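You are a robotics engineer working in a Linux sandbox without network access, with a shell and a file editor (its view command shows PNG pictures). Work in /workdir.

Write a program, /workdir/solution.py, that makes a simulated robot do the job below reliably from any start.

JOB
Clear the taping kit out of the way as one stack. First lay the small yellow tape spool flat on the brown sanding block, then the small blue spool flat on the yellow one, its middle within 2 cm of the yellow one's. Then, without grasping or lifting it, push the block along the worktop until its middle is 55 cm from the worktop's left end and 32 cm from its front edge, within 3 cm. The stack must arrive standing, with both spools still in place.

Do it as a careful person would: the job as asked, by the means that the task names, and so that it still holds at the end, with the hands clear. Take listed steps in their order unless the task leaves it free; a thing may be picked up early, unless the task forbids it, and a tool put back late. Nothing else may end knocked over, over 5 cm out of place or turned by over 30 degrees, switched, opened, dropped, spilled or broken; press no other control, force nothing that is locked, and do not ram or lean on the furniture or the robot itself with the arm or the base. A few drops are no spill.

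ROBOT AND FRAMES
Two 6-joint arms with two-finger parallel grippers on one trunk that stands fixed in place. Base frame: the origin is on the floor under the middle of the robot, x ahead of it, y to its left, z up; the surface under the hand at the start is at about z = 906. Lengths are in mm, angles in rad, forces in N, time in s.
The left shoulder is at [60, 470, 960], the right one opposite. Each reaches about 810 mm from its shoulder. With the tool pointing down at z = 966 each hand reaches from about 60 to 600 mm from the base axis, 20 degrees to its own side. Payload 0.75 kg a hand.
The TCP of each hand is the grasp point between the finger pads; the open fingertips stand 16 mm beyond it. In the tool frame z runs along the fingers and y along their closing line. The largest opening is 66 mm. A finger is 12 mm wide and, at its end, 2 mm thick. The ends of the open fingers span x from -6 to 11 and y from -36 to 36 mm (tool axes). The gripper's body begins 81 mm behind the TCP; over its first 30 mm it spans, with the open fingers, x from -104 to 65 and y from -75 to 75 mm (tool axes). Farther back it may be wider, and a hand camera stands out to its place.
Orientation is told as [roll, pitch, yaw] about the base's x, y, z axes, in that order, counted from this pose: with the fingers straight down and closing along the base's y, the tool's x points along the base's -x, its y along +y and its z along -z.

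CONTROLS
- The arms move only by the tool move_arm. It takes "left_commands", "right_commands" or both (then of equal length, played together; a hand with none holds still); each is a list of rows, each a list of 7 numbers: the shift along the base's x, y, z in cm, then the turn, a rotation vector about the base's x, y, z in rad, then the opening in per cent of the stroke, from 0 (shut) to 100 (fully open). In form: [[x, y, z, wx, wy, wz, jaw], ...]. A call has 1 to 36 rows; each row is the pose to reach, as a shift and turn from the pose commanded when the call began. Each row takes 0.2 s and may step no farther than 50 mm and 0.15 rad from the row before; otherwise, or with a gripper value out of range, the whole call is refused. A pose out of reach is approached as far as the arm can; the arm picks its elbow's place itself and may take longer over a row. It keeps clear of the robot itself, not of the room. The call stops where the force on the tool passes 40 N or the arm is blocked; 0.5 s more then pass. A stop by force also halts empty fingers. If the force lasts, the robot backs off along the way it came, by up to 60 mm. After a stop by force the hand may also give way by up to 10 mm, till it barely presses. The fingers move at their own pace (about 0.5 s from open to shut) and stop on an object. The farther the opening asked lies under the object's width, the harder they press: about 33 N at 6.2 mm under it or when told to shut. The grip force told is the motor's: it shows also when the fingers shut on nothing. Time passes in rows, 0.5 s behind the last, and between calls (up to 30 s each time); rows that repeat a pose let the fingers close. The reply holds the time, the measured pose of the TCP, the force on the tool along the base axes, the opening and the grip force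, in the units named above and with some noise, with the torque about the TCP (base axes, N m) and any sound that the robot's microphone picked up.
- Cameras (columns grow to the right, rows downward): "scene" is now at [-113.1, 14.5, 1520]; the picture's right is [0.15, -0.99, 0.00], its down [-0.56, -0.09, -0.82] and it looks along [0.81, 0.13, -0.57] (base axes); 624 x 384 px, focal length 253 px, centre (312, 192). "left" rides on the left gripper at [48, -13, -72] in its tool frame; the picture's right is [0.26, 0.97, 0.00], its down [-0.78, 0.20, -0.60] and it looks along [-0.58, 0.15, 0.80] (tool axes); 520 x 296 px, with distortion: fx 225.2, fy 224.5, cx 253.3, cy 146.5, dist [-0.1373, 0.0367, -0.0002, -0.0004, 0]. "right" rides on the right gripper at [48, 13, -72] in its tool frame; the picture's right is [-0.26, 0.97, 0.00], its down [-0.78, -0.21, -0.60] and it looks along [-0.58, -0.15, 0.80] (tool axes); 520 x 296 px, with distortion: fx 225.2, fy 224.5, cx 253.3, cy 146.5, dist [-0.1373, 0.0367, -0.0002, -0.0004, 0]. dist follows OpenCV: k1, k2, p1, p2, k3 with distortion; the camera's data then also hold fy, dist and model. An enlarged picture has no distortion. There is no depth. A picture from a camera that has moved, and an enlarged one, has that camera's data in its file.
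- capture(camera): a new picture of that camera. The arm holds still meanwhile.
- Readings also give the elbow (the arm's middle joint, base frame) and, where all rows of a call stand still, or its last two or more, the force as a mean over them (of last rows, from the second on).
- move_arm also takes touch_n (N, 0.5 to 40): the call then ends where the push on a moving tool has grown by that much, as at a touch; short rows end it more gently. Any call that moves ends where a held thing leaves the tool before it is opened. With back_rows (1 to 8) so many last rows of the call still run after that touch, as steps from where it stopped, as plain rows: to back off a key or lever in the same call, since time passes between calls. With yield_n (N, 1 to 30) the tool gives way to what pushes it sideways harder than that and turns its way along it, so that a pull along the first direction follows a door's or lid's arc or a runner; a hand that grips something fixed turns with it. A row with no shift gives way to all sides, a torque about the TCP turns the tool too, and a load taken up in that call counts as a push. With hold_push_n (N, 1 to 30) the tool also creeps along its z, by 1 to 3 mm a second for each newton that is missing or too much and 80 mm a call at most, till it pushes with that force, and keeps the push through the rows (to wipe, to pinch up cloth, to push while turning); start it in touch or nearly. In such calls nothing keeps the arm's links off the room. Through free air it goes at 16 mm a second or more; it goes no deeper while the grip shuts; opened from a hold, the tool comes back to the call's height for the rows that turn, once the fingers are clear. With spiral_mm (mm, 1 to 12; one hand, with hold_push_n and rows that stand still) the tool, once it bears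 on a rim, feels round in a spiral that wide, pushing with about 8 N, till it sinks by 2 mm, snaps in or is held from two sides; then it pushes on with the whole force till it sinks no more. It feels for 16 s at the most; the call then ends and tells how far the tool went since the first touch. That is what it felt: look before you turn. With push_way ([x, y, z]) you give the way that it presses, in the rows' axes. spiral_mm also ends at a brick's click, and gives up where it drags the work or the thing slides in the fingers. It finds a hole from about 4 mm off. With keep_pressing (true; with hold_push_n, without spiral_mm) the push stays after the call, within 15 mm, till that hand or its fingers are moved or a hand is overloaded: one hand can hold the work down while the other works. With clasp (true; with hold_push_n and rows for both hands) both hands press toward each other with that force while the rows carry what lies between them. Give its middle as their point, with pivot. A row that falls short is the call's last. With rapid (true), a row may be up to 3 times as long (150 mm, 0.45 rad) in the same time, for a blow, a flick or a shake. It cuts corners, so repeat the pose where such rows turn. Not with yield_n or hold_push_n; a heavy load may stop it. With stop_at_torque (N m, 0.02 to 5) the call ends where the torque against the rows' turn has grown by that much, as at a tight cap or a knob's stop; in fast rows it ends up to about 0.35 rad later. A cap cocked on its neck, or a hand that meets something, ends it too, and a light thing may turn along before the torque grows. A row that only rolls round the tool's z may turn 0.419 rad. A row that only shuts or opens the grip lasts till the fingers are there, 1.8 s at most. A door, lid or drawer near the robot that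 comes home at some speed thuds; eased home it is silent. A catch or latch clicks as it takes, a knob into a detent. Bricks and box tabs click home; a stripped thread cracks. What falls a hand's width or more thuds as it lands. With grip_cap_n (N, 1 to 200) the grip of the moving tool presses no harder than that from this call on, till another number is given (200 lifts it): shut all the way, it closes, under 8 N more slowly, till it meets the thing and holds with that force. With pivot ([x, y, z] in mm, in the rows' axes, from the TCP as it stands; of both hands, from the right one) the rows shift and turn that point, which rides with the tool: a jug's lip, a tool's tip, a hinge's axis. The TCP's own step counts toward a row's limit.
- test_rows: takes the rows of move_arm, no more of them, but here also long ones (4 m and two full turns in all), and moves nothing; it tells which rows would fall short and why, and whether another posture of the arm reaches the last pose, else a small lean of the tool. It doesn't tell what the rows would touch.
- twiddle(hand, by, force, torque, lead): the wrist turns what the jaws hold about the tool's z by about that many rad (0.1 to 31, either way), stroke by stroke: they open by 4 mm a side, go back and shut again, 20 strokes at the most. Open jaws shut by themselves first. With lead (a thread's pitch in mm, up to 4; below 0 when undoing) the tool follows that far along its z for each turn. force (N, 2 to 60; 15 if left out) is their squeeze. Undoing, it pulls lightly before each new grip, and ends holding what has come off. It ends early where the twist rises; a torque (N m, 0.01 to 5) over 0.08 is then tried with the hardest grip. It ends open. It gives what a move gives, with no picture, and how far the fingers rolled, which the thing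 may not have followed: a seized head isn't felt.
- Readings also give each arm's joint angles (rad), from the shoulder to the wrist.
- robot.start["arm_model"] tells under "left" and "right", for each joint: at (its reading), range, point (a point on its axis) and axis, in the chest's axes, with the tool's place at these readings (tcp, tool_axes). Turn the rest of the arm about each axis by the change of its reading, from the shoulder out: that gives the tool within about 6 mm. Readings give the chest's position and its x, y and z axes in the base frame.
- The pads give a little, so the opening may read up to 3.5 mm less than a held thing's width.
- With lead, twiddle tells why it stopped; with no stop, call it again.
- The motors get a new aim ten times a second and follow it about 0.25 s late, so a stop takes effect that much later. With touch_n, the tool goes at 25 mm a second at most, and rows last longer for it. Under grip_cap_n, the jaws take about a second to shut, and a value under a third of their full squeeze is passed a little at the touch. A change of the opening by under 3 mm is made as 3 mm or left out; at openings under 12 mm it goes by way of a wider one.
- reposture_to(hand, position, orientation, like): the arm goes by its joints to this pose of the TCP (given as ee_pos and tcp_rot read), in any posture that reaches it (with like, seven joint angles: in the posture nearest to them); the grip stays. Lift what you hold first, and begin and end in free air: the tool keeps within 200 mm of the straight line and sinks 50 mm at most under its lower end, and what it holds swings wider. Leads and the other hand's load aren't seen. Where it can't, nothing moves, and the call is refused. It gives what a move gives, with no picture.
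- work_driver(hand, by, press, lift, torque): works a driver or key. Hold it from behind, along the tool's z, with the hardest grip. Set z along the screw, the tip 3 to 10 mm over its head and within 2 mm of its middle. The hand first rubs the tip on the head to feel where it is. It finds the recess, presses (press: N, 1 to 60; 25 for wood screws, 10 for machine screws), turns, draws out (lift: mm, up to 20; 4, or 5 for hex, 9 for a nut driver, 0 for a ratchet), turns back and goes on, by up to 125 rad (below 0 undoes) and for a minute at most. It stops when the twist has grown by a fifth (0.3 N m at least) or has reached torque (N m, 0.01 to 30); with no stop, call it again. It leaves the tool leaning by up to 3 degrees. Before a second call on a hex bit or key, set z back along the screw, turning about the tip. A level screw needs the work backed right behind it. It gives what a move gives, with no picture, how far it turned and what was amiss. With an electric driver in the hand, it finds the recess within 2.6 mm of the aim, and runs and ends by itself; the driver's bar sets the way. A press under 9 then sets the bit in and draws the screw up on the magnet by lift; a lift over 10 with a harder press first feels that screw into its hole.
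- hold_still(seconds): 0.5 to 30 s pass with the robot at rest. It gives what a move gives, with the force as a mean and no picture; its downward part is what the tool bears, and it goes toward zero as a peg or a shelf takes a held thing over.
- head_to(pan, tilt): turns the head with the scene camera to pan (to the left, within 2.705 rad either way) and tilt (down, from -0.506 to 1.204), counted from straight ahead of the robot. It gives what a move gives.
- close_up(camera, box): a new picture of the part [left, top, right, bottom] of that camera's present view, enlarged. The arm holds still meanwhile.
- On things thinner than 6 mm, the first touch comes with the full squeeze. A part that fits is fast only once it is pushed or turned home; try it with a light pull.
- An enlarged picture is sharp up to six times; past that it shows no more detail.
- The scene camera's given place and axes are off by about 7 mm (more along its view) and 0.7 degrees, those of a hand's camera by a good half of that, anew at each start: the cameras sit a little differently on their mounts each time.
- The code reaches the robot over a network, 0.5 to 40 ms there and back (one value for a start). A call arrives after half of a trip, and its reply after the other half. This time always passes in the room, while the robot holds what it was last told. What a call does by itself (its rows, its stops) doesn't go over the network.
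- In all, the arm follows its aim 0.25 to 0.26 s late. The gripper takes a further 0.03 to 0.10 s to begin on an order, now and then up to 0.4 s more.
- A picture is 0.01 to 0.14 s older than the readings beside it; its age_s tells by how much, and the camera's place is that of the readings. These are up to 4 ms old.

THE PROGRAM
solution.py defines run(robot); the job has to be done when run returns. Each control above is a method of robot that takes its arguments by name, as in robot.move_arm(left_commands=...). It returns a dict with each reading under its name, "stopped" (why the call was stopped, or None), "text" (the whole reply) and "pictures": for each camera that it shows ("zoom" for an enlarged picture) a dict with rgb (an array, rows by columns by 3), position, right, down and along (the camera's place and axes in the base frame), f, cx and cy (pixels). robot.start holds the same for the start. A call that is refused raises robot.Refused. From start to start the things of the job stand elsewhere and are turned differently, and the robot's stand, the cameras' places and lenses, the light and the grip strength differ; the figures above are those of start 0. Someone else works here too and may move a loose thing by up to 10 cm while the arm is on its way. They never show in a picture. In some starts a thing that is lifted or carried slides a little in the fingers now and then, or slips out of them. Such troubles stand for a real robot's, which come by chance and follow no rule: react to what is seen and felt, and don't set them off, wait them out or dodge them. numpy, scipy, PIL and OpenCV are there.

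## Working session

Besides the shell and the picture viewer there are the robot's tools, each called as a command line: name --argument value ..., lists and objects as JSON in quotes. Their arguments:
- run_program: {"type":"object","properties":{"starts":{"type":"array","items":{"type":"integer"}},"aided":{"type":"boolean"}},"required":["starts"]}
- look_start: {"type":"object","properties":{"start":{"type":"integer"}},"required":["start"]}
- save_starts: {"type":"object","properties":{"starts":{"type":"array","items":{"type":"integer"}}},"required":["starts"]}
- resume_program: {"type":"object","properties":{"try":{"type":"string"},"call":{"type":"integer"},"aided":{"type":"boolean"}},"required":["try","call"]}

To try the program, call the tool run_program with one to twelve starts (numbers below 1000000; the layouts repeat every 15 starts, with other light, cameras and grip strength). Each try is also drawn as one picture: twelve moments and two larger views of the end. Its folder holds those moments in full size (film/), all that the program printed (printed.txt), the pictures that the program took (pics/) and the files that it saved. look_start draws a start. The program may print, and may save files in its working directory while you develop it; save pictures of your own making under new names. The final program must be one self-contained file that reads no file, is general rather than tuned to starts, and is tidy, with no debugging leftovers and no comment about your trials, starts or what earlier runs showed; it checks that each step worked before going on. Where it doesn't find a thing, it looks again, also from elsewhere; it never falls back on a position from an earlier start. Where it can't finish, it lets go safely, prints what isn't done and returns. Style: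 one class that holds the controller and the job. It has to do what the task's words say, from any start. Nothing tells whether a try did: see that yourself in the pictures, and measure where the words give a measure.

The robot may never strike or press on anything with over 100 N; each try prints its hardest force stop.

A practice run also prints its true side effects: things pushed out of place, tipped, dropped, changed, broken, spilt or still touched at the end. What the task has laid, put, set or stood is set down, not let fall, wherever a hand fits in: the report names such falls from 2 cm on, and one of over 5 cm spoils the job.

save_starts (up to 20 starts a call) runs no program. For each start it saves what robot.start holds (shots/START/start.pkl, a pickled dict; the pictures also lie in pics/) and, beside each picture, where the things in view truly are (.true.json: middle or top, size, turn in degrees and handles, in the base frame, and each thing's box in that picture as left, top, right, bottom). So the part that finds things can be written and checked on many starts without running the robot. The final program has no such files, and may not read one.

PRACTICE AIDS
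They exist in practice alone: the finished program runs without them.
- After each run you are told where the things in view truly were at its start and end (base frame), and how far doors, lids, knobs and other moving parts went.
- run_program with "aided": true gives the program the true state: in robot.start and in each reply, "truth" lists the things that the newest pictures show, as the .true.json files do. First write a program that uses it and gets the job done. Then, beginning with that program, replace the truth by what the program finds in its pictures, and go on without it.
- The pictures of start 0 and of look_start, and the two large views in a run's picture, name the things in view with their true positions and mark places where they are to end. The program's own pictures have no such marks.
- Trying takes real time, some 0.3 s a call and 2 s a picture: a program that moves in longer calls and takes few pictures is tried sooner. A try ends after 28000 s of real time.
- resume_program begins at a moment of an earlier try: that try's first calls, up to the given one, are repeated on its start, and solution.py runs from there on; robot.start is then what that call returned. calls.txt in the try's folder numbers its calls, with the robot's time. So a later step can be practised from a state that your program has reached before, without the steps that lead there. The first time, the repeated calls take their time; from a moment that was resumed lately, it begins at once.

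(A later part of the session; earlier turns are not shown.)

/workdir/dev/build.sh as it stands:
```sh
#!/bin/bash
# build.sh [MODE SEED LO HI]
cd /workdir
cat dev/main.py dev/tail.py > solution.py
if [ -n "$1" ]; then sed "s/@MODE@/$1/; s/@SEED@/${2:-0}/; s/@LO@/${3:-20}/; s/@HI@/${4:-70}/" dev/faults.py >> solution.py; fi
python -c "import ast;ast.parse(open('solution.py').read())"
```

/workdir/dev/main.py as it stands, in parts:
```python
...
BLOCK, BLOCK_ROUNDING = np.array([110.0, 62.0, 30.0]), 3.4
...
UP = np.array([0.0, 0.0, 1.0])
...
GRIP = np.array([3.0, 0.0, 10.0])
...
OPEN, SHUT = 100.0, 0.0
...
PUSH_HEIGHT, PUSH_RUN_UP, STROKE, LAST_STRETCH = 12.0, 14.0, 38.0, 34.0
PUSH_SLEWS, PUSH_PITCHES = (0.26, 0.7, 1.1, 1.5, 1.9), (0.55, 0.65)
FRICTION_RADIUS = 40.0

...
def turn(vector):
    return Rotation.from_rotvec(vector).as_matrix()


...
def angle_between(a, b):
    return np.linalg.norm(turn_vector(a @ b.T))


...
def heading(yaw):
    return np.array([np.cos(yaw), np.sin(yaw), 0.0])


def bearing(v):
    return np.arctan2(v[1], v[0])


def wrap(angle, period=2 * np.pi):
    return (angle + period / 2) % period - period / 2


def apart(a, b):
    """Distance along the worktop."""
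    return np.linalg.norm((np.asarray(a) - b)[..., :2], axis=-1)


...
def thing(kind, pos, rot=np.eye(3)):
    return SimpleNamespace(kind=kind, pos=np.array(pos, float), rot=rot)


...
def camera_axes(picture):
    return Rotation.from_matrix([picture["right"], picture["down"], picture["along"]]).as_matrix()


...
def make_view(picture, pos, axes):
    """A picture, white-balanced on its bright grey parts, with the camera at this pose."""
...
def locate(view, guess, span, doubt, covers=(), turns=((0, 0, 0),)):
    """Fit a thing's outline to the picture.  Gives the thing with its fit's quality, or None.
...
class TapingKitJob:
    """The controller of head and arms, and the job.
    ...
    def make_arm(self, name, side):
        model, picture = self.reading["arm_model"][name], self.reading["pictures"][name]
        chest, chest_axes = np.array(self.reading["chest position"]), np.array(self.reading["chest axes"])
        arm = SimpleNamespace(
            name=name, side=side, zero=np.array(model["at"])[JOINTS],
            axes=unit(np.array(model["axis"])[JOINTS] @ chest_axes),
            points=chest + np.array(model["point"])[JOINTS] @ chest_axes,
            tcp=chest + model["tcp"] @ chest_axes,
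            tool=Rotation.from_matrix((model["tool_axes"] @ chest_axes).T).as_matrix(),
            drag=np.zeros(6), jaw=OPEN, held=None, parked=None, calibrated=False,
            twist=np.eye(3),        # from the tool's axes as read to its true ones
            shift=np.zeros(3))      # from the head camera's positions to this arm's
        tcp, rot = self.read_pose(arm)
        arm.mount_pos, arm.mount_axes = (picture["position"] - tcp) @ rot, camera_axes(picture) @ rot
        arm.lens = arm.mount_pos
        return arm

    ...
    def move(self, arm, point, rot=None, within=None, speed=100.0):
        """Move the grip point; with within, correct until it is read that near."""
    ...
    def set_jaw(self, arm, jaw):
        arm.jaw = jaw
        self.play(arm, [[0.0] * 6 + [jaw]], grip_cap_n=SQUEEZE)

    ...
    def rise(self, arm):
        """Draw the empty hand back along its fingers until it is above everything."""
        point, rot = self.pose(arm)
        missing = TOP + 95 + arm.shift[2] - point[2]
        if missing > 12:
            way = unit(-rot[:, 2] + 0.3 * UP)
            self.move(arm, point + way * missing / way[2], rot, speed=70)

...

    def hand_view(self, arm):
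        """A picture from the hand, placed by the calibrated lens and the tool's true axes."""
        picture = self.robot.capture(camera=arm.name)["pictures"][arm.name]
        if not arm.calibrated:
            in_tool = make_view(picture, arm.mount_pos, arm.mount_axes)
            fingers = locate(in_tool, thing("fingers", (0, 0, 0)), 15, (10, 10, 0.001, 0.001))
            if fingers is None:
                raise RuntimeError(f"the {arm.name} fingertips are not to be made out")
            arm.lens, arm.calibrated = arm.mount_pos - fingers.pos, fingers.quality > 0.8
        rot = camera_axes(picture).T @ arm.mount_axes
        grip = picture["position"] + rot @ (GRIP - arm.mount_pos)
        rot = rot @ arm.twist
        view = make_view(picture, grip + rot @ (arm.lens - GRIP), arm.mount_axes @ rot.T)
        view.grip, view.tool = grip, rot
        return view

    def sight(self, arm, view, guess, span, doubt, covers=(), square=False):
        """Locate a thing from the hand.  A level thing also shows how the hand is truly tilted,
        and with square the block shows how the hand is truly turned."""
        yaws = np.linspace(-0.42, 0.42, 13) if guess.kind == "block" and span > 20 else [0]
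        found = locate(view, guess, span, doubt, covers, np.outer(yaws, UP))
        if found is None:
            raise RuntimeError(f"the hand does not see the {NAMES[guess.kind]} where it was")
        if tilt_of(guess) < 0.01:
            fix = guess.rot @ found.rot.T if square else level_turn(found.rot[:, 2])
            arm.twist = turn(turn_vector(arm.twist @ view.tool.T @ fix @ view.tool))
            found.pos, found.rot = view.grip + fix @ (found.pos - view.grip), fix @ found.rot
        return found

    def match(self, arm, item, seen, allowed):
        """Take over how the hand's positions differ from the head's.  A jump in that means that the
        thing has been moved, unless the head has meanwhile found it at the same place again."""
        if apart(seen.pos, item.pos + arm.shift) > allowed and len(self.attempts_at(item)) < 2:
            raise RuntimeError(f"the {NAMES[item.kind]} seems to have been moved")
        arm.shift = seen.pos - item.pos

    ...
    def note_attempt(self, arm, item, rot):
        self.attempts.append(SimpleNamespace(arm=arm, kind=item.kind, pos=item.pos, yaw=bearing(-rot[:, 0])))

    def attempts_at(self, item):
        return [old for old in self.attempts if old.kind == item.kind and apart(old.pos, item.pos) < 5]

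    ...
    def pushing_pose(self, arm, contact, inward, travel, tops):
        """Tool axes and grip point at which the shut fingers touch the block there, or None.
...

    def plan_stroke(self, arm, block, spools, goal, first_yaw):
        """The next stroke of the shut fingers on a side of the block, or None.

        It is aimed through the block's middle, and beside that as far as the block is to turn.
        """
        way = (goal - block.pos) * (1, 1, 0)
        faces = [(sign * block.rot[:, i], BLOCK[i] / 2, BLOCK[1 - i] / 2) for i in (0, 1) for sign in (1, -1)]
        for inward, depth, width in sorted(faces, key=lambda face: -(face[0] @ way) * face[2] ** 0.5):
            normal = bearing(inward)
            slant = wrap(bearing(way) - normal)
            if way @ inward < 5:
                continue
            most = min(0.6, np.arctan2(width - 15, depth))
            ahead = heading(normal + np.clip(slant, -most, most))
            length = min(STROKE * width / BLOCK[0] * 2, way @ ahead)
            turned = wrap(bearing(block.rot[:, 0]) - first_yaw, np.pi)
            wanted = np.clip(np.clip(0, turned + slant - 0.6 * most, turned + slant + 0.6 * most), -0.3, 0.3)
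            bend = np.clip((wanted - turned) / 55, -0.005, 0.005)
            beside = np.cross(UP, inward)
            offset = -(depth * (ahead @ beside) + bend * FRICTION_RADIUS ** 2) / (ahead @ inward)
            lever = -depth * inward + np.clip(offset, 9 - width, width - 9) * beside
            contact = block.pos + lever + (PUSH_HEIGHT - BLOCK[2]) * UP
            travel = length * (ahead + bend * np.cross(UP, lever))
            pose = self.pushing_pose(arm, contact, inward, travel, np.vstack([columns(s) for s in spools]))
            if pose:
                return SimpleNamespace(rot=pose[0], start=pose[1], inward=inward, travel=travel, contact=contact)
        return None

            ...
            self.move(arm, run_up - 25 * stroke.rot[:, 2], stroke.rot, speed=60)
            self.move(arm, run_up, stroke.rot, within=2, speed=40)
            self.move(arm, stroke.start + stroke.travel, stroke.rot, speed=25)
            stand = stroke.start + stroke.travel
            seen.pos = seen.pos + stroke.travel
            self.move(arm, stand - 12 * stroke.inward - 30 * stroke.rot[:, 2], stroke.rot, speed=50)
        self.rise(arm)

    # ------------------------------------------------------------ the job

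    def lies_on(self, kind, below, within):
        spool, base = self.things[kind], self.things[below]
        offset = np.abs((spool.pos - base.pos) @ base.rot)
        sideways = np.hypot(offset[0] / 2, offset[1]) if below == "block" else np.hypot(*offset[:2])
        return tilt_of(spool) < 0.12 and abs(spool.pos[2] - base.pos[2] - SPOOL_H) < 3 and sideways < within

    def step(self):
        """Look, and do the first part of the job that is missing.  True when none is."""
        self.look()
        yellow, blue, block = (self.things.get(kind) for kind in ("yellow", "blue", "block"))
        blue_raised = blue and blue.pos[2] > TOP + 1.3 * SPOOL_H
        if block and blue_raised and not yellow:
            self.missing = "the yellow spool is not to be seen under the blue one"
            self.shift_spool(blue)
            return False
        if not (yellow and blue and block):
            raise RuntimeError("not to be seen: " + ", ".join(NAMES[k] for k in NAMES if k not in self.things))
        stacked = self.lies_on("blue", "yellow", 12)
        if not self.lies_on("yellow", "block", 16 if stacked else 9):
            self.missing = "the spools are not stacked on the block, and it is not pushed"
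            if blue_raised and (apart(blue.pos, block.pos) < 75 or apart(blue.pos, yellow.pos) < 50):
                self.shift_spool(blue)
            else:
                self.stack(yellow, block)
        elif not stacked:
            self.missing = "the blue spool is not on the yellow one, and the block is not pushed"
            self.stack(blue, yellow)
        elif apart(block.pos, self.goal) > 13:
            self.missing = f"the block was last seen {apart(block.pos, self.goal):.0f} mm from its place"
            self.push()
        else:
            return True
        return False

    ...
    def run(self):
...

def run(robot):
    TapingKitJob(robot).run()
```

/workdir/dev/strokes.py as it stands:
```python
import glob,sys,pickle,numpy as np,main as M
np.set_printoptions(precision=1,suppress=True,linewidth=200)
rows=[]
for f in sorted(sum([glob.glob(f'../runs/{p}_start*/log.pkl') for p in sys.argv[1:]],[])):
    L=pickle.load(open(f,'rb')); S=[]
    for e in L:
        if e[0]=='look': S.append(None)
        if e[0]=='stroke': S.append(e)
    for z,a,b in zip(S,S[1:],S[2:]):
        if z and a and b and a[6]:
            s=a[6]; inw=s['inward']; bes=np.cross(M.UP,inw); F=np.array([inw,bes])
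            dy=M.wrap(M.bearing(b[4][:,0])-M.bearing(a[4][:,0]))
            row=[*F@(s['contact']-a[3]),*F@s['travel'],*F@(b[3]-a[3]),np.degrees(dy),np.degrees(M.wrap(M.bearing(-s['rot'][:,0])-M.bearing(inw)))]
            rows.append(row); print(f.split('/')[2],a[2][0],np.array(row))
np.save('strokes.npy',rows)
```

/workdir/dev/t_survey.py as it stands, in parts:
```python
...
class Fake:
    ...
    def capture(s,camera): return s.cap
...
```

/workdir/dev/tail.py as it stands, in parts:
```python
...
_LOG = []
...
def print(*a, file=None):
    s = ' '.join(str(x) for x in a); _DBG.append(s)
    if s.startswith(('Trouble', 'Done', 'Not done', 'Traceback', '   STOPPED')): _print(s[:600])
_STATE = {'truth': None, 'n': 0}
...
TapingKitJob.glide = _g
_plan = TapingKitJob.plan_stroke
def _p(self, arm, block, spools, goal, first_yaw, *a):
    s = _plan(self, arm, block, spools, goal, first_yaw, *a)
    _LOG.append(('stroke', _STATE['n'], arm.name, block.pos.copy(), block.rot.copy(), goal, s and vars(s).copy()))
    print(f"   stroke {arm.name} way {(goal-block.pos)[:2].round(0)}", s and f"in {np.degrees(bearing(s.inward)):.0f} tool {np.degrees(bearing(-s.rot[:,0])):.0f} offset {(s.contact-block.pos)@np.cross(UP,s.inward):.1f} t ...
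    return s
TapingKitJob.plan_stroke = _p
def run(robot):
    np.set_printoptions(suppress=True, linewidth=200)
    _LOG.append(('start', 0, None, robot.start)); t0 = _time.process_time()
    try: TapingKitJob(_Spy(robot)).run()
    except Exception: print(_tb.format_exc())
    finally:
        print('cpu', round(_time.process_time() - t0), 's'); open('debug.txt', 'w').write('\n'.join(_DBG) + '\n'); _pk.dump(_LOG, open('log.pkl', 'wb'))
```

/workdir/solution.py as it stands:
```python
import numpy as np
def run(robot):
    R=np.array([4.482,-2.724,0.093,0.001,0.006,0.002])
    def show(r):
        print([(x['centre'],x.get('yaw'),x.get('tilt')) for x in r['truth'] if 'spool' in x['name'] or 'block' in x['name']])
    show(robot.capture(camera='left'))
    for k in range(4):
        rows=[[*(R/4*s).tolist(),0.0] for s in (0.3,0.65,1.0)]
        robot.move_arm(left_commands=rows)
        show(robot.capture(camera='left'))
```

```bash
cd /workdir/dev; python - <<'EOF'
s=open('main.py').read()
def rep(a,b,n=1):
    global s
    assert s.count(a)==n,(a,s.count(a))
    s=s.replace(a,b)
rep("parked=None, calibrated=False,","parked=None, lens=None,")
rep("        arm.lens = arm.mount_pos\n","")
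a=s.index('    def hand_view(self, arm):'); b=s.index('    def sight(')
s=s[:a]+'''    def calibrate(self, arm, picture):
        """Find how the camera truly sits on the hand, from the open fingers in its picture."""
        view = make_view(picture, arm.mount_pos, arm.mount_axes)
        fingers = locate(view, thing("fingers", (0, 0, 0)), 15, (10, 10, 0.007, 0.007))
        if fingers and (not arm.lens or fingers.quality > arm.lens.quality):
            arm.lens = SimpleNamespace(pos=(arm.mount_pos - fingers.pos) @ fingers.rot,
                                       axes=arm.mount_axes @ fingers.rot, quality=fingers.quality)
        if not arm.lens:
            raise RuntimeError(f"the {arm.name} fingertips are not to be made out")

    def hand_view(self, arm):
        """A picture from the hand, placed by the calibrated lens and the tool's true axes."""
        picture = self.robot.capture(camera=arm.name)["pictures"][arm.name]
        if not arm.lens or (arm.lens.quality < 0.85 and arm.jaw == OPEN):
            self.calibrate(arm, picture)
        rot = camera_axes(picture).T @ arm.mount_axes
        grip = picture["position"] + rot @ (GRIP - arm.mount_pos)
        rot = rot @ arm.twist
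        view = make_view(picture, grip + rot @ (arm.lens.pos - GRIP), arm.lens.axes @ rot.T)
        view.grip, view.tool = grip, rot
        return view

'''+s[b:]

a=s.index('    def plan_stroke('); b=s.index('    # ------------------------------------------------------------ the job')
s=s[:a]+'''    def spools_on(self, block):
        """The spools as they stand on the block when that has this pose."""
        old = self.things["block"]
        return [thing(kind, block.pos + block.rot @ ((self.things[kind].pos - old.pos) @ old.rot))
                for kind in ("yellow", "blue")]

    def plan_stroke(self, arm, block, goal):
        """The next stroke of the shut fingers on a side of the block, or None.

        Strokes go square to the side, so that the fingers do not rub along it, and steer by touching
        it off its middle.  A wide miss along the worktop is made up first.
        """
        way = (goal - block.pos) * (1, 1, 0)
        inland, along = heading(self.worktop_yaw), heading(self.worktop_yaw + np.pi / 2)
        faces = [(sign * block.rot[:, i], BLOCK[i] / 2, BLOCK[1 - i] / 2) for i in (0, 1) for sign in (1, -1)]
        tops = np.vstack([self.clutter + arm.shift, *map(columns, self.spools_on(block))])
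        for axis in (along, inland) if abs(way @ along) > 12 + 0.12 * abs(way @ inland) else (inland, along):
            axis = axis * np.sign(way @ axis)
            if way @ axis < 5:
                continue
            inward, depth, width = max(faces, key=lambda face: face[0] @ axis)
            length = min(STROKE * 2 * width / BLOCK[0], (way @ axis) / (inward @ axis))
            wanted = bearing(axis) + np.clip(wrap(bearing(way) - bearing(axis)), -STEERING, STEERING)
            offset = np.clip(wrap(bearing(inward) - wanted) * FRICTION_RADIUS ** 2 / 55, 12 - width, width - 12)
            swing = -offset * length / FRICTION_RADIUS ** 2 * UP
            lever = offset * np.cross(UP, inward) - depth * inward
            after = thing("block", block.pos + length * turn(swing / 2) @ inward, turn(swing) @ block.rot)
            contact = block.pos + lever + (PUSH_HEIGHT - BLOCK[2]) * UP
            travel = after.pos - block.pos + turn(swing) @ lever - lever
            pose = self.pushing_pose(arm, contact, inward, travel, tops)
            if pose:
                return SimpleNamespace(arm=arm, rot=pose[0], start=pose[1], inward=inward, travel=travel,
                                       after=after)
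        return None

    def first_stroke(self, goal):
        """The stroke that the push begins with, by the hand that is nearer if it can; or None."""
        block = self.things["block"]
        arms = sorted(self.arms, key=lambda arm: apart(goal, arm.points[1]))
        strokes = (self.plan_stroke(arm, thing("block", block.pos + arm.shift, block.rot), goal + arm.shift)
                   for arm in arms)
        return next(filter(None, strokes), None)

    def push(self):
        """Push one side of the block toward the goal, looking again after each stroke.  A long push
        stops short, so that the last stretch begins with a new look from the head."""
        block, inland = self.things["block"], heading(self.worktop_yaw)
        last = (self.goal - block.pos) @ inland < 2 * LAST_STRETCH
        goal = self.goal if last else self.goal - LAST_STRETCH * inland
        stroke = first = self.first_stroke(goal)
        if first is None:
            raise RuntimeError("no hand reaches a side of the block to push it from")
        arm, stand = first.arm, first.start
        seen = thing("block", block.pos + arm.shift, block.rot)
        higher = 15 * (len(self.attempts_at(block)) % 3)
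        self.note_attempt(arm, block, first.rot)
        for number in range(10):
            arm.jaw = OPEN
            self.move(arm, stand - 80 * stroke.rot[:, 2] + (12 + higher) * UP, stroke.rot)
            view, spools = self.hand_view(arm), self.spools_on(seen)
            if number == 0:
                seen = self.sight(arm, view, seen, 40, (30, 30, 0.08, 0.1), spools, square=True)
                self.match(arm, block, seen, 15 if last else 25)
            else:
                seen = self.sight(arm, view, seen, 24, (15, 5, 0.01, 0.2), spools)
            stroke = self.plan_stroke(arm, seen, goal + arm.shift)
            if not stroke or stroke.inward @ first.inward < 0.7 or angle_between(stroke.rot, first.rot) > 0.9:
                break
            self.set_jaw(arm, SHUT)
            run_up = stroke.start - PUSH_RUN_UP * stroke.inward
            stand, seen = stroke.start + stroke.travel, stroke.after
            self.move(arm, run_up - 25 * stroke.rot[:, 2], stroke.rot, speed=60)
            self.move(arm, run_up, stroke.rot, within=2, speed=40)
            self.move(arm, stand, stroke.rot, speed=25)
            self.move(arm, stand - 12 * stroke.inward - 30 * stroke.rot[:, 2], stroke.rot, speed=50)
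        self.rise(arm)

'''+s[b:]
rep("FRICTION_RADIUS = 40.0","FRICTION_RADIUS, STEERING = 55.0, 0.17")
rep('''        stacked = self.lies_on("blue", "yellow", 12)
''','''        stacked, miss = self.lies_on("blue", "yellow", 12), apart(block.pos, self.goal)
''')
rep('''        elif apart(block.pos, self.goal) > 13:
            self.missing = f"the block was last seen {apart(block.pos, self.goal):.0f} mm from its place"
''','''        elif miss > 24 or (miss > 13 and self.first_stroke(self.goal)):
            self.missing = f"the block was last seen {miss:.0f} mm from its place"
''')
open('main.py','w').write(s)

t=open('tail.py').read()
a=t.index('_plan = TapingKitJob'); b=t.index('def run(robot)')
t=t[:a]+'''_plan = TapingKitJob.plan_stroke
_pp = TapingKitJob.pushing_pose
def _q(self, arm, contact, *a):
    _STATE['contact'] = contact
    return _pp(self, arm, contact, *a)
TapingKitJob.pushing_pose = _q
def _p(self, arm, block, goal):
    s = _plan(self, arm, block, goal)
    _LOG.append(('stroke', _STATE['n'], arm.name, block.pos.copy(), block.rot.copy(), goal, s and dict(rot=s.rot, inward=s.inward, travel=s.travel, contact=_STATE['contact'], after=vars(s.after).copy())))
    print(f"   stroke {arm.name} way {(goal-block.pos)[:2].round(0)}", s and f"in {np.degrees(bearing(s.inward)):.0f} tool {np.degrees(bearing(-s.rot[:,0])):.0f} offset {(_STATE['contact']-block.pos)@np.cross(UP,s.inward):.1f} travel {s.travel[:2].round(0)}")
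    return s
TapingKitJob.plan_stroke = _p
'''+t[b:]
open('tail.py','w').write(t)
t=open('strokes.py').read()
t=t.replace("np.degrees(dy),","np.degrees(dy),np.degrees(M.wrap(M.bearing(s['after']['rot'][:,0])-M.bearing(a[4][:,0]))),")
open('strokes.py','w').write(t)
EOF
cd ..; dev/build.sh goal 0
```

```text
(no output)
```

run_program --starts '[42,43,44,45,46,47,48,49,50,51]' --aided true

```text
start 42: the program ran to its end; ended at 200 s after 143 calls; force stops 0; side effects: none; picture: runs/016_start42/film.png
truly, at the start (base frame, mm): thread seal tape spool middle [425.0, -99.0, 913.0], turned -98.0 degrees; sanding block middle [450.0, 150.0, 921.0], turned -90.0 degrees; thread seal tape spool middle [382.0, 338.0, 913.0], turned 154.0 degrees; microfibre cloth middle [488.0, -261.0, 922.0], its own corners [[532.0, -189.0, 909.0], [570.0, -284.0, 913.0], [506.0, -381.0, 922.0], [478.0, -215.0, 931.0]], 43% lying open; far left unit top drawer middle [516.0, 391.0, 759.0], slid to 0.0 (shut 0.0, open 420.0)
truly, at the end (base frame, mm): thread seal tape spool middle [537.0, 183.0, 943.0], turned -66.0 degrees; sanding block middle [538.0, 184.0, 921.0], turned -89.0 degrees; thread seal tape spool middle [539.0, 182.0, 958.0], turned 137.0 degrees; microfibre cloth middle [488.0, -261.0, 922.0], its own corners [[532.0, -189.0, 909.0], [570.0, -284.0, 913.0], [506.0, -381.0, 922.0], [478.0, -215.0, 931.0]], 43% lying open
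truly, parts that move: far left unit top drawer slides from 0 (shut) to 420 (open) mm: 0 at the start, 0 to 0 on the way, 0 at the end; inner left unit top drawer slides from 0 (shut) to 420 (open) mm: 0 at the start, 0 to 0 on the way, 0 at the end; inner left unit second drawer slides from 0 (shut) to 420 (open) mm: 0 at the start, 0 to 0 on the way, 0 at the end; far left unit second drawer slides from 0 (shut) to 420 (open) mm: 0 at the start, 0 to 0 on the way, 0 at the end
Trouble INJECTED goal [-62.  28.   0.]
Done: the stack stands 523 mm from the left end and 260 mm from the front.

start 43: the program ran to its end; ended at 240 s after 164 calls; force stops 0; side effects: none; picture: runs/016_start43/film.png
truly, at the start (base frame, mm): thread seal tape spool middle [496.0, -47.0, 913.0], turned -28.0 degrees; sanding block middle [450.0, 150.0, 921.0], turned -90.0 degrees; thread seal tape spool middle [465.0, 420.0, 913.0], turned -24.0 degrees; far left unit top drawer middle [516.0, 391.0, 759.0], slid to 0.0 (shut 0.0, open 420.0); microfibre cloth middle [488.0, -261.0, 922.0], its own corners [[532.0, -189.0, 909.0], [570.0, -284.0, 913.0], [506.0, -381.0, 922.0], [478.0, -215.0, 931.0]], 43% lying open; tool box lid middle [708.0, -900.0, 1073.0], turned to -0.0 degrees (shut 0.0, open 105.0); tool box middle [710.0, -900.0, 967.0], turned -90.0 degrees
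truly, at the end (base frame, mm): thread seal tape spool middle [587.0, 215.0, 943.0], turned 18.0 degrees; sanding block middle [587.0, 217.0, 921.0], turned -75.0 degrees; thread seal tape spool middle [590.0, 212.0, 958.0], turned -42.0 degrees; microfibre cloth middle [488.0, -261.0, 922.0], its own corners [[532.0, -189.0, 909.0], [570.0, -284.0, 913.0], [506.0, -381.0, 922.0], [478.0, -215.0, 931.0]], 43% lying open
truly, parts that move: far left unit top drawer slides from 0 (shut) to 420 (open) mm: 0 at the start, 0 to 0 on the way, 0 at the end; tool box lid turns from 0 (shut) to 105 (open) degrees: -0 at the start, -0 to -0 on the way, -0 at the end; inner left unit top drawer slides from 0 (shut) to 420 (open) mm: 0 at the start, 0 to 0 on the way, 0 at the end; inner left unit second drawer slides from 0 (shut) to 420 (open) mm: 0 at the start, 0 to 0 on the way, 0 at the end; far left unit second drawer slides from 0 (shut) to 420 (open) mm: 0 at the start, 0 to 0 on the way, 0 at the end
Trouble INJECTED goal [-11.  62.   0.]
Done: the stack stands 490 mm from the left end and 309 mm from the front.

start 44: the program ran to its end; ended at 231 s after 158 calls; force stops 1, the hardest at 44 N; side effects: none; picture: runs/016_start44/film.png
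truly, at the start (base frame, mm): thread seal tape spool middle [394.0, -106.0, 913.0], turned 142.0 degrees; sanding block middle [400.0, 150.0, 921.0], turned -90.0 degrees; thread seal tape spool middle [397.0, 431.0, 913.0], turned 35.0 degrees; microfibre cloth middle [438.0, -261.0, 922.0], its own corners [[482.0, -189.0, 909.0], [520.0, -284.0, 913.0], [456.0, -381.0, 922.0], [428.0, -215.0, 931.0]], 43% lying open; far left unit top drawer middle [466.0, 391.0, 759.0], slid to 0.0 (shut 0.0, open 420.0); inner left unit top drawer middle [457.0, -285.0, 759.0], slid to 0.0 (shut 0.0, open 420.0)
truly, at the end (base frame, mm): thread seal tape spool middle [485.0, 198.0, 943.0], turned 158.0 degrees; sanding block middle [485.0, 195.0, 921.0], turned -98.0 degrees; thread seal tape spool middle [486.0, 199.0, 958.0], turned -11.0 degrees; microfibre cloth middle [438.0, -261.0, 922.0], its own corners [[482.0, -189.0, 909.0], [520.0, -284.0, 913.0], [456.0, -381.0, 922.0], [428.0, -215.0, 931.0]], 43% lying open; far left unit top drawer middle [466.0, 391.0, 759.0], slid to 0.0 (shut 0.0, open 420.0)
truly, parts that move: far left unit top drawer slides from 0 (shut) to 420 (open) mm: 0 at the start, 0 to 0 on the way, 0 at the end; inner left unit top drawer slides from 0 (shut) to 420 (open) mm: 0 at the start, 0 to 0 on the way, 0 at the end; inner left unit second drawer slides from 0 (shut) to 420 (open) mm: 0 at the start, 0 to 0 on the way, 0 at the end; far left unit second drawer slides from 0 (shut) to 420 (open) mm: 0 at the start, 0 to 0 on the way, 0 at the end
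Trouble INJECTED goal [-64.  37.   0.]
   STOPPED 96 stopped in row 4 (left hand): the force on the tool passed its limit at 44 N (the readings are from after the stop); the commanded pose is now the measured one
Trouble: the left arm stopped: stopped in row 4 (left hand): the force on the tool passed its limit at 44 N (the readings are from after the stop); the commanded pose is now the measured one.
Done: the stack stands 511 mm from the left end and 256 mm from the front.

start 45: the program ran to its end; ended at 228 s after 159 calls; force stops 0; side effects: none; picture: runs/016_start45/film.png
truly, at the start (base frame, mm): thread seal tape spool middle [371.0, -124.0, 913.0], turned -45.0 degrees; sanding block middle [450.0, 150.0, 921.0], turned -90.0 degrees; thread seal tape spool middle [533.0, 278.0, 913.0], turned 135.0 degrees; microfibre cloth middle [488.0, -261.0, 922.0], its own corners [[532.0, -189.0, 909.0], [570.0, -284.0, 913.0], [506.0, -381.0, 922.0], [478.0, -215.0, 931.0]], 43% lying open
truly, at the end (base frame, mm): thread seal tape spool middle [567.0, 234.0, 943.0], turned -27.0 degrees; sanding block middle [569.0, 232.0, 921.0], turned -99.0 degrees; thread seal tape spool middle [567.0, 231.0, 958.0], turned 108.0 degrees; microfibre cloth middle [488.0, -261.0, 922.0], its own corners [[532.0, -189.0, 909.0], [570.0, -284.0, 913.0], [506.0, -381.0, 922.0], [478.0, -215.0, 931.0]], 43% lying open
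truly, parts that move: inner left unit top drawer slides from 0 (shut) to 420 (open) mm: 0 at the start, 0 to 0 on the way, 0 at the end; inner left unit second drawer slides from 0 (shut) to 420 (open) mm: 0 at the start, 0 to 0 on the way, 0 at the end; far left unit top drawer slides from 0 (shut) to 420 (open) mm: 0 at the start, 0 to 0 on the way, 0 at the end; far left unit second drawer slides from 0 (shut) to 420 (open) mm: 0 at the start, 0 to 0 on the way, 0 at the end
Trouble INJECTED goal [-29.  77.   0.]
Done: the stack stands 474 mm from the left end and 291 mm from the front.

start 46: the program ran to its end; ended at 237 s after 159 calls; force stops 0; side effects: none; picture: runs/016_start46/film.png
truly, at the start (base frame, mm): thread seal tape spool middle [305.0, -216.0, 913.0], turned 35.0 degrees; sanding block middle [400.0, -100.0, 921.0], turned -90.0 degrees; thread seal tape spool middle [402.0, 110.0, 913.0], turned -60.0 degrees; far left unit top drawer middle [466.0, 141.0, 759.0], slid to 0.0 (shut 0.0, open 420.0); microfibre cloth middle [438.0, -511.0, 922.0], its own corners [[482.0, -439.0, 909.0], [520.0, -534.0, 913.0], [456.0, -631.0, 922.0], [428.0, -465.0, 931.0]], 43% lying open
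truly, at the end (base frame, mm): thread seal tape spool middle [537.0, -173.0, 943.0], turned 24.0 degrees; sanding block middle [537.0, -175.0, 921.0], turned -102.0 degrees; thread seal tape spool middle [538.0, -171.0, 958.0], turned -103.0 degrees; microfibre cloth middle [438.0, -511.0, 922.0], its own corners [[482.0, -439.0, 909.0], [520.0, -534.0, 913.0], [456.0, -631.0, 922.0], [428.0, -465.0, 931.0]], 43% lying open; inner left unit top drawer middle [457.0, -535.0, 759.0], slid to 0.0 (shut 0.0, open 420.0)
truly, parts that move: far left unit top drawer slides from 0 (shut) to 420 (open) mm: 0 at the start, 0 to 0 on the way, 0 at the end; inner left unit top drawer slides from 0 (shut) to 420 (open) mm: 0 at the start, 0 to 0 on the way, 0 at the end; far left unit second drawer slides from 0 (shut) to 420 (open) mm: 0 at the start, 0 to 0 on the way, 0 at the end
Trouble INJECTED goal [ -9. -83.   0.]
Done: the stack stands 632 mm from the left end and 308 mm from the front.

start 47: the program ran to its end; ended at 182 s after 125 calls; force stops 0; side effects: none; picture: runs/016_start47/film.png
truly, at the start (base frame, mm): thread seal tape spool middle [383.0, 19.0, 913.0], turned -144.0 degrees; sanding block middle [450.0, 150.0, 921.0], turned -90.0 degrees; thread seal tape spool middle [406.0, 365.0, 913.0], turned -14.0 degrees; microfibre cloth middle [488.0, -261.0, 922.0], its own corners [[532.0, -189.0, 909.0], [570.0, -284.0, 913.0], [506.0, -381.0, 922.0], [478.0, -215.0, 931.0]], 43% lying open
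truly, at the end (base frame, mm): thread seal tape spool middle [552.0, 100.0, 943.0], turned -132.0 degrees; sanding block middle [551.0, 101.0, 921.0], turned -95.0 degrees; thread seal tape spool middle [553.0, 97.0, 958.0], turned -40.0 degrees; microfibre cloth middle [488.0, -261.0, 922.0], its own corners [[532.0, -189.0, 909.0], [570.0, -284.0, 913.0], [506.0, -381.0, 922.0], [478.0, -215.0, 931.0]], 43% lying open
truly, parts that move: inner left unit top drawer slides from 0 (shut) to 420 (open) mm: 0 at the start, 0 to 0 on the way, 0 at the end; far left unit top drawer slides from 0 (shut) to 420 (open) mm: 0 at the start, 0 to 0 on the way, 0 at the end; far left unit second drawer slides from 0 (shut) to 420 (open) mm: 0 at the start, 0 to 0 on the way, 0 at the end
Trouble INJECTED goal [-48. -57.   0.]
Done: the stack stands 606 mm from the left end and 273 mm from the front.

start 48: the program ran to its end; ended at 194 s after 129 calls; force stops 0; side effects: none; picture: runs/016_start48/film.png
truly, at the start (base frame, mm): thread seal tape spool middle [334.0, 7.0, 913.0], turned -92.0 degrees; sanding block middle [450.0, 100.0, 921.0], turned -90.0 degrees; thread seal tape spool middle [477.0, 246.0, 913.0], turned 138.0 degrees; far left unit top drawer middle [516.0, 341.0, 759.0], slid to 0.0 (shut 0.0, open 420.0); microfibre cloth middle [488.0, -311.0, 922.0], its own corners [[532.0, -239.0, 909.0], [570.0, -334.0, 913.0], [506.0, -431.0, 922.0], [478.0, -265.0, 931.0]], 43% lying open
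truly, at the end (base frame, mm): thread seal tape spool middle [569.0, 144.0, 943.0], turned -60.0 degrees; sanding block middle [569.0, 145.0, 921.0], turned -76.0 degrees; thread seal tape spool middle [572.0, 144.0, 958.0], turned 141.0 degrees; microfibre cloth middle [488.0, -311.0, 922.0], its own corners [[532.0, -239.0, 909.0], [570.0, -334.0, 913.0], [506.0, -431.0, 922.0], [478.0, -265.0, 931.0]], 43% lying open
truly, parts that move: far left unit top drawer slides from 0 (shut) to 420 (open) mm: 0 at the start, 0 to 0 on the way, 0 at the end; inner left unit top drawer slides from 0 (shut) to 420 (open) mm: 0 at the start, 0 to 0 on the way, 0 at the end; far left unit second drawer slides from 0 (shut) to 420 (open) mm: 0 at the start, 0 to 0 on the way, 0 at the end
Trouble INJECTED goal [-30.  40.   0.]
Done: the stack stands 511 mm from the left end and 290 mm from the front.

start 49: the program ran to its end; ended at 272 s after 203 calls; force stops 0; side effects: none; picture: runs/016_start49/film.png
truly, at the start (base frame, mm): thread seal tape spool middle [466.0, 16.0, 913.0], turned -140.0 degrees; sanding block middle [500.0, 150.0, 921.0], turned -90.0 degrees; thread seal tape spool middle [477.0, 332.0, 913.0], turned -114.0 degrees; tool box left catch middle [642.0, -788.0, 1028.0], turned to 0.0 degrees (shut 0.0, open 100.0); microfibre cloth middle [538.0, -261.0, 922.0], its own corners [[582.0, -189.0, 909.0], [620.0, -284.0, 913.0], [556.0, -381.0, 922.0], [528.0, -215.0, 931.0]], 43% lying open
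truly, at the end (base frame, mm): thread seal tape spool middle [583.0, 205.0, 943.0], turned -139.0 degrees; sanding block middle [585.0, 196.0, 921.0], turned -93.0 degrees; thread seal tape spool middle [584.0, 207.0, 958.0], turned -15.0 degrees; microfibre cloth middle [538.0, -261.0, 922.0], its own corners [[582.0, -189.0, 909.0], [620.0, -284.0, 913.0], [556.0, -381.0, 922.0], [528.0, -215.0, 931.0]], 43% lying open
truly, parts that move: tool box left catch turns from 0 (shut) to 100 (open) degrees: 0 at the start, 0 to 0 on the way, 0 at the end; far left unit top drawer slides from 0 (shut) to 420 (open) mm: 0 at the start, 0 to 0 on the way, 0 at the end; inner left unit top drawer slides from 0 (shut) to 420 (open) mm: 0 at the start, 0 to 0 on the way, 0 at the end; far left unit second drawer slides from 0 (shut) to 420 (open) mm: 0 at the start, 0 to 0 on the way, 0 at the end
Trouble INJECTED goal [-65.  37.   0.]
Trouble: the hand does not see the blue spool where it was.
Done: the stack stands 510 mm from the left end and 258 mm from the front.

start 50: the program ran to its end; ended at 232 s after 155 calls; force stops 0; side effects: none; picture: runs/016_start50/film.png
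truly, at the start (base frame, mm): thread seal tape spool middle [351.0, -162.0, 913.0], turned -1.0 degrees; sanding block middle [400.0, 100.0, 921.0], turned -90.0 degrees; thread seal tape spool middle [362.0, 288.0, 913.0], turned 120.0 degrees; far left unit top drawer middle [466.0, 341.0, 759.0], slid to 0.0 (shut 0.0, open 420.0); microfibre cloth middle [438.0, -311.0, 922.0], its own corners [[482.0, -239.0, 909.0], [520.0, -334.0, 913.0], [456.0, -431.0, 922.0], [428.0, -265.0, 931.0]], 43% lying open
truly, at the end (base frame, mm): thread seal tape spool middle [531.0, 38.0, 943.0], turned 33.0 degrees; sanding block middle [533.0, 42.0, 921.0], turned -102.0 degrees; thread seal tape spool middle [532.0, 35.0, 958.0], turned 95.0 degrees; microfibre cloth middle [438.0, -311.0, 922.0], its own corners [[482.0, -239.0, 909.0], [520.0, -334.0, 913.0], [456.0, -431.0, 922.0], [428.0, -265.0, 931.0]], 43% lying open
truly, parts that move: far left unit top drawer slides from 0 (shut) to 420 (open) mm: 0 at the start, 0 to 0 on the way, 0 at the end; inner left unit top drawer slides from 0 (shut) to 420 (open) mm: 0 at the start, 0 to 0 on the way, 0 at the end; inner left unit second drawer slides from 0 (shut) to 420 (open) mm: 0 at the start, 0 to 0 on the way, 0 at the end; far left unit second drawer slides from 0 (shut) to 420 (open) mm: 0 at the start, 0 to 0 on the way, 0 at the end
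Trouble INJECTED goal [-14. -70.   0.]
Done: the stack stands 615 mm from the left end and 306 mm from the front.

start 51: the program ran to its end; ended at 159 s after 117 calls; force stops 0; side effects: none; picture: runs/016_start51/film.png
truly, at the start (base frame, mm): thread seal tape spool middle [495.0, 53.0, 913.0], turned -103.0 degrees; sanding block middle [450.0, 200.0, 921.0], turned -90.0 degrees; thread seal tape spool middle [367.0, 346.0, 913.0], turned -140.0 degrees; tool box left catch middle [592.0, -738.0, 1028.0], turned to 0.0 degrees (shut 0.0, open 100.0); tool box lid middle [708.0, -850.0, 1073.0], turned to -0.0 degrees (shut 0.0, open 105.0); tool box right catch middle [592.0, -962.0, 1028.0], turned to 0.0 degrees (shut 0.0, open 100.0); microfibre cloth middle [488.0, -211.0, 922.0], its own corners [[532.0, -139.0, 909.0], [570.0, -234.0, 913.0], [506.0, -331.0, 922.0], [478.0, -165.0, 931.0]], 43% lying open; tool box middle [710.0, -850.0, 967.0], turned -90.0 degrees
truly, at the end (base frame, mm): thread seal tape spool middle [547.0, 181.0, 943.0], turned -93.0 degrees; sanding block middle [548.0, 178.0, 921.0], turned -90.0 degrees; thread seal tape spool middle [549.0, 182.0, 958.0], turned -155.0 degrees; microfibre cloth middle [488.0, -211.0, 922.0], its own corners [[532.0, -139.0, 909.0], [570.0, -234.0, 913.0], [506.0, -331.0, 922.0], [478.0, -165.0, 931.0]], 43% lying open
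truly, parts that move: tool box left catch turns from 0 (shut) to 100 (open) degrees: 0 at the start, 0 to 0 on the way, 0 at the end; tool box lid turns from 0 (shut) to 105 (open) degrees: -0 at the start, -0 to -0 on the way, -0 at the end; tool box right catch turns from 0 (shut) to 100 (open) degrees: 0 at the start, 0 to 0 on the way, 0 at the end; inner left unit top drawer slides from 0 (shut) to 420 (open) mm: 0 at the start, 0 to 0 on the way, 0 at the end; far left unit top drawer slides from 0 (shut) to 420 (open) mm: 0 at the start, 0 to 0 on the way, 0 at the end; far left unit second drawer slides from 0 (shut) to 420 (open) mm: 0 at the start, 0 to 0 on the way, 0 at the end
Trouble INJECTED goal [-55. -30.   0.]
Done: the stack stands 578 mm from the left end and 271 mm from the front.
```

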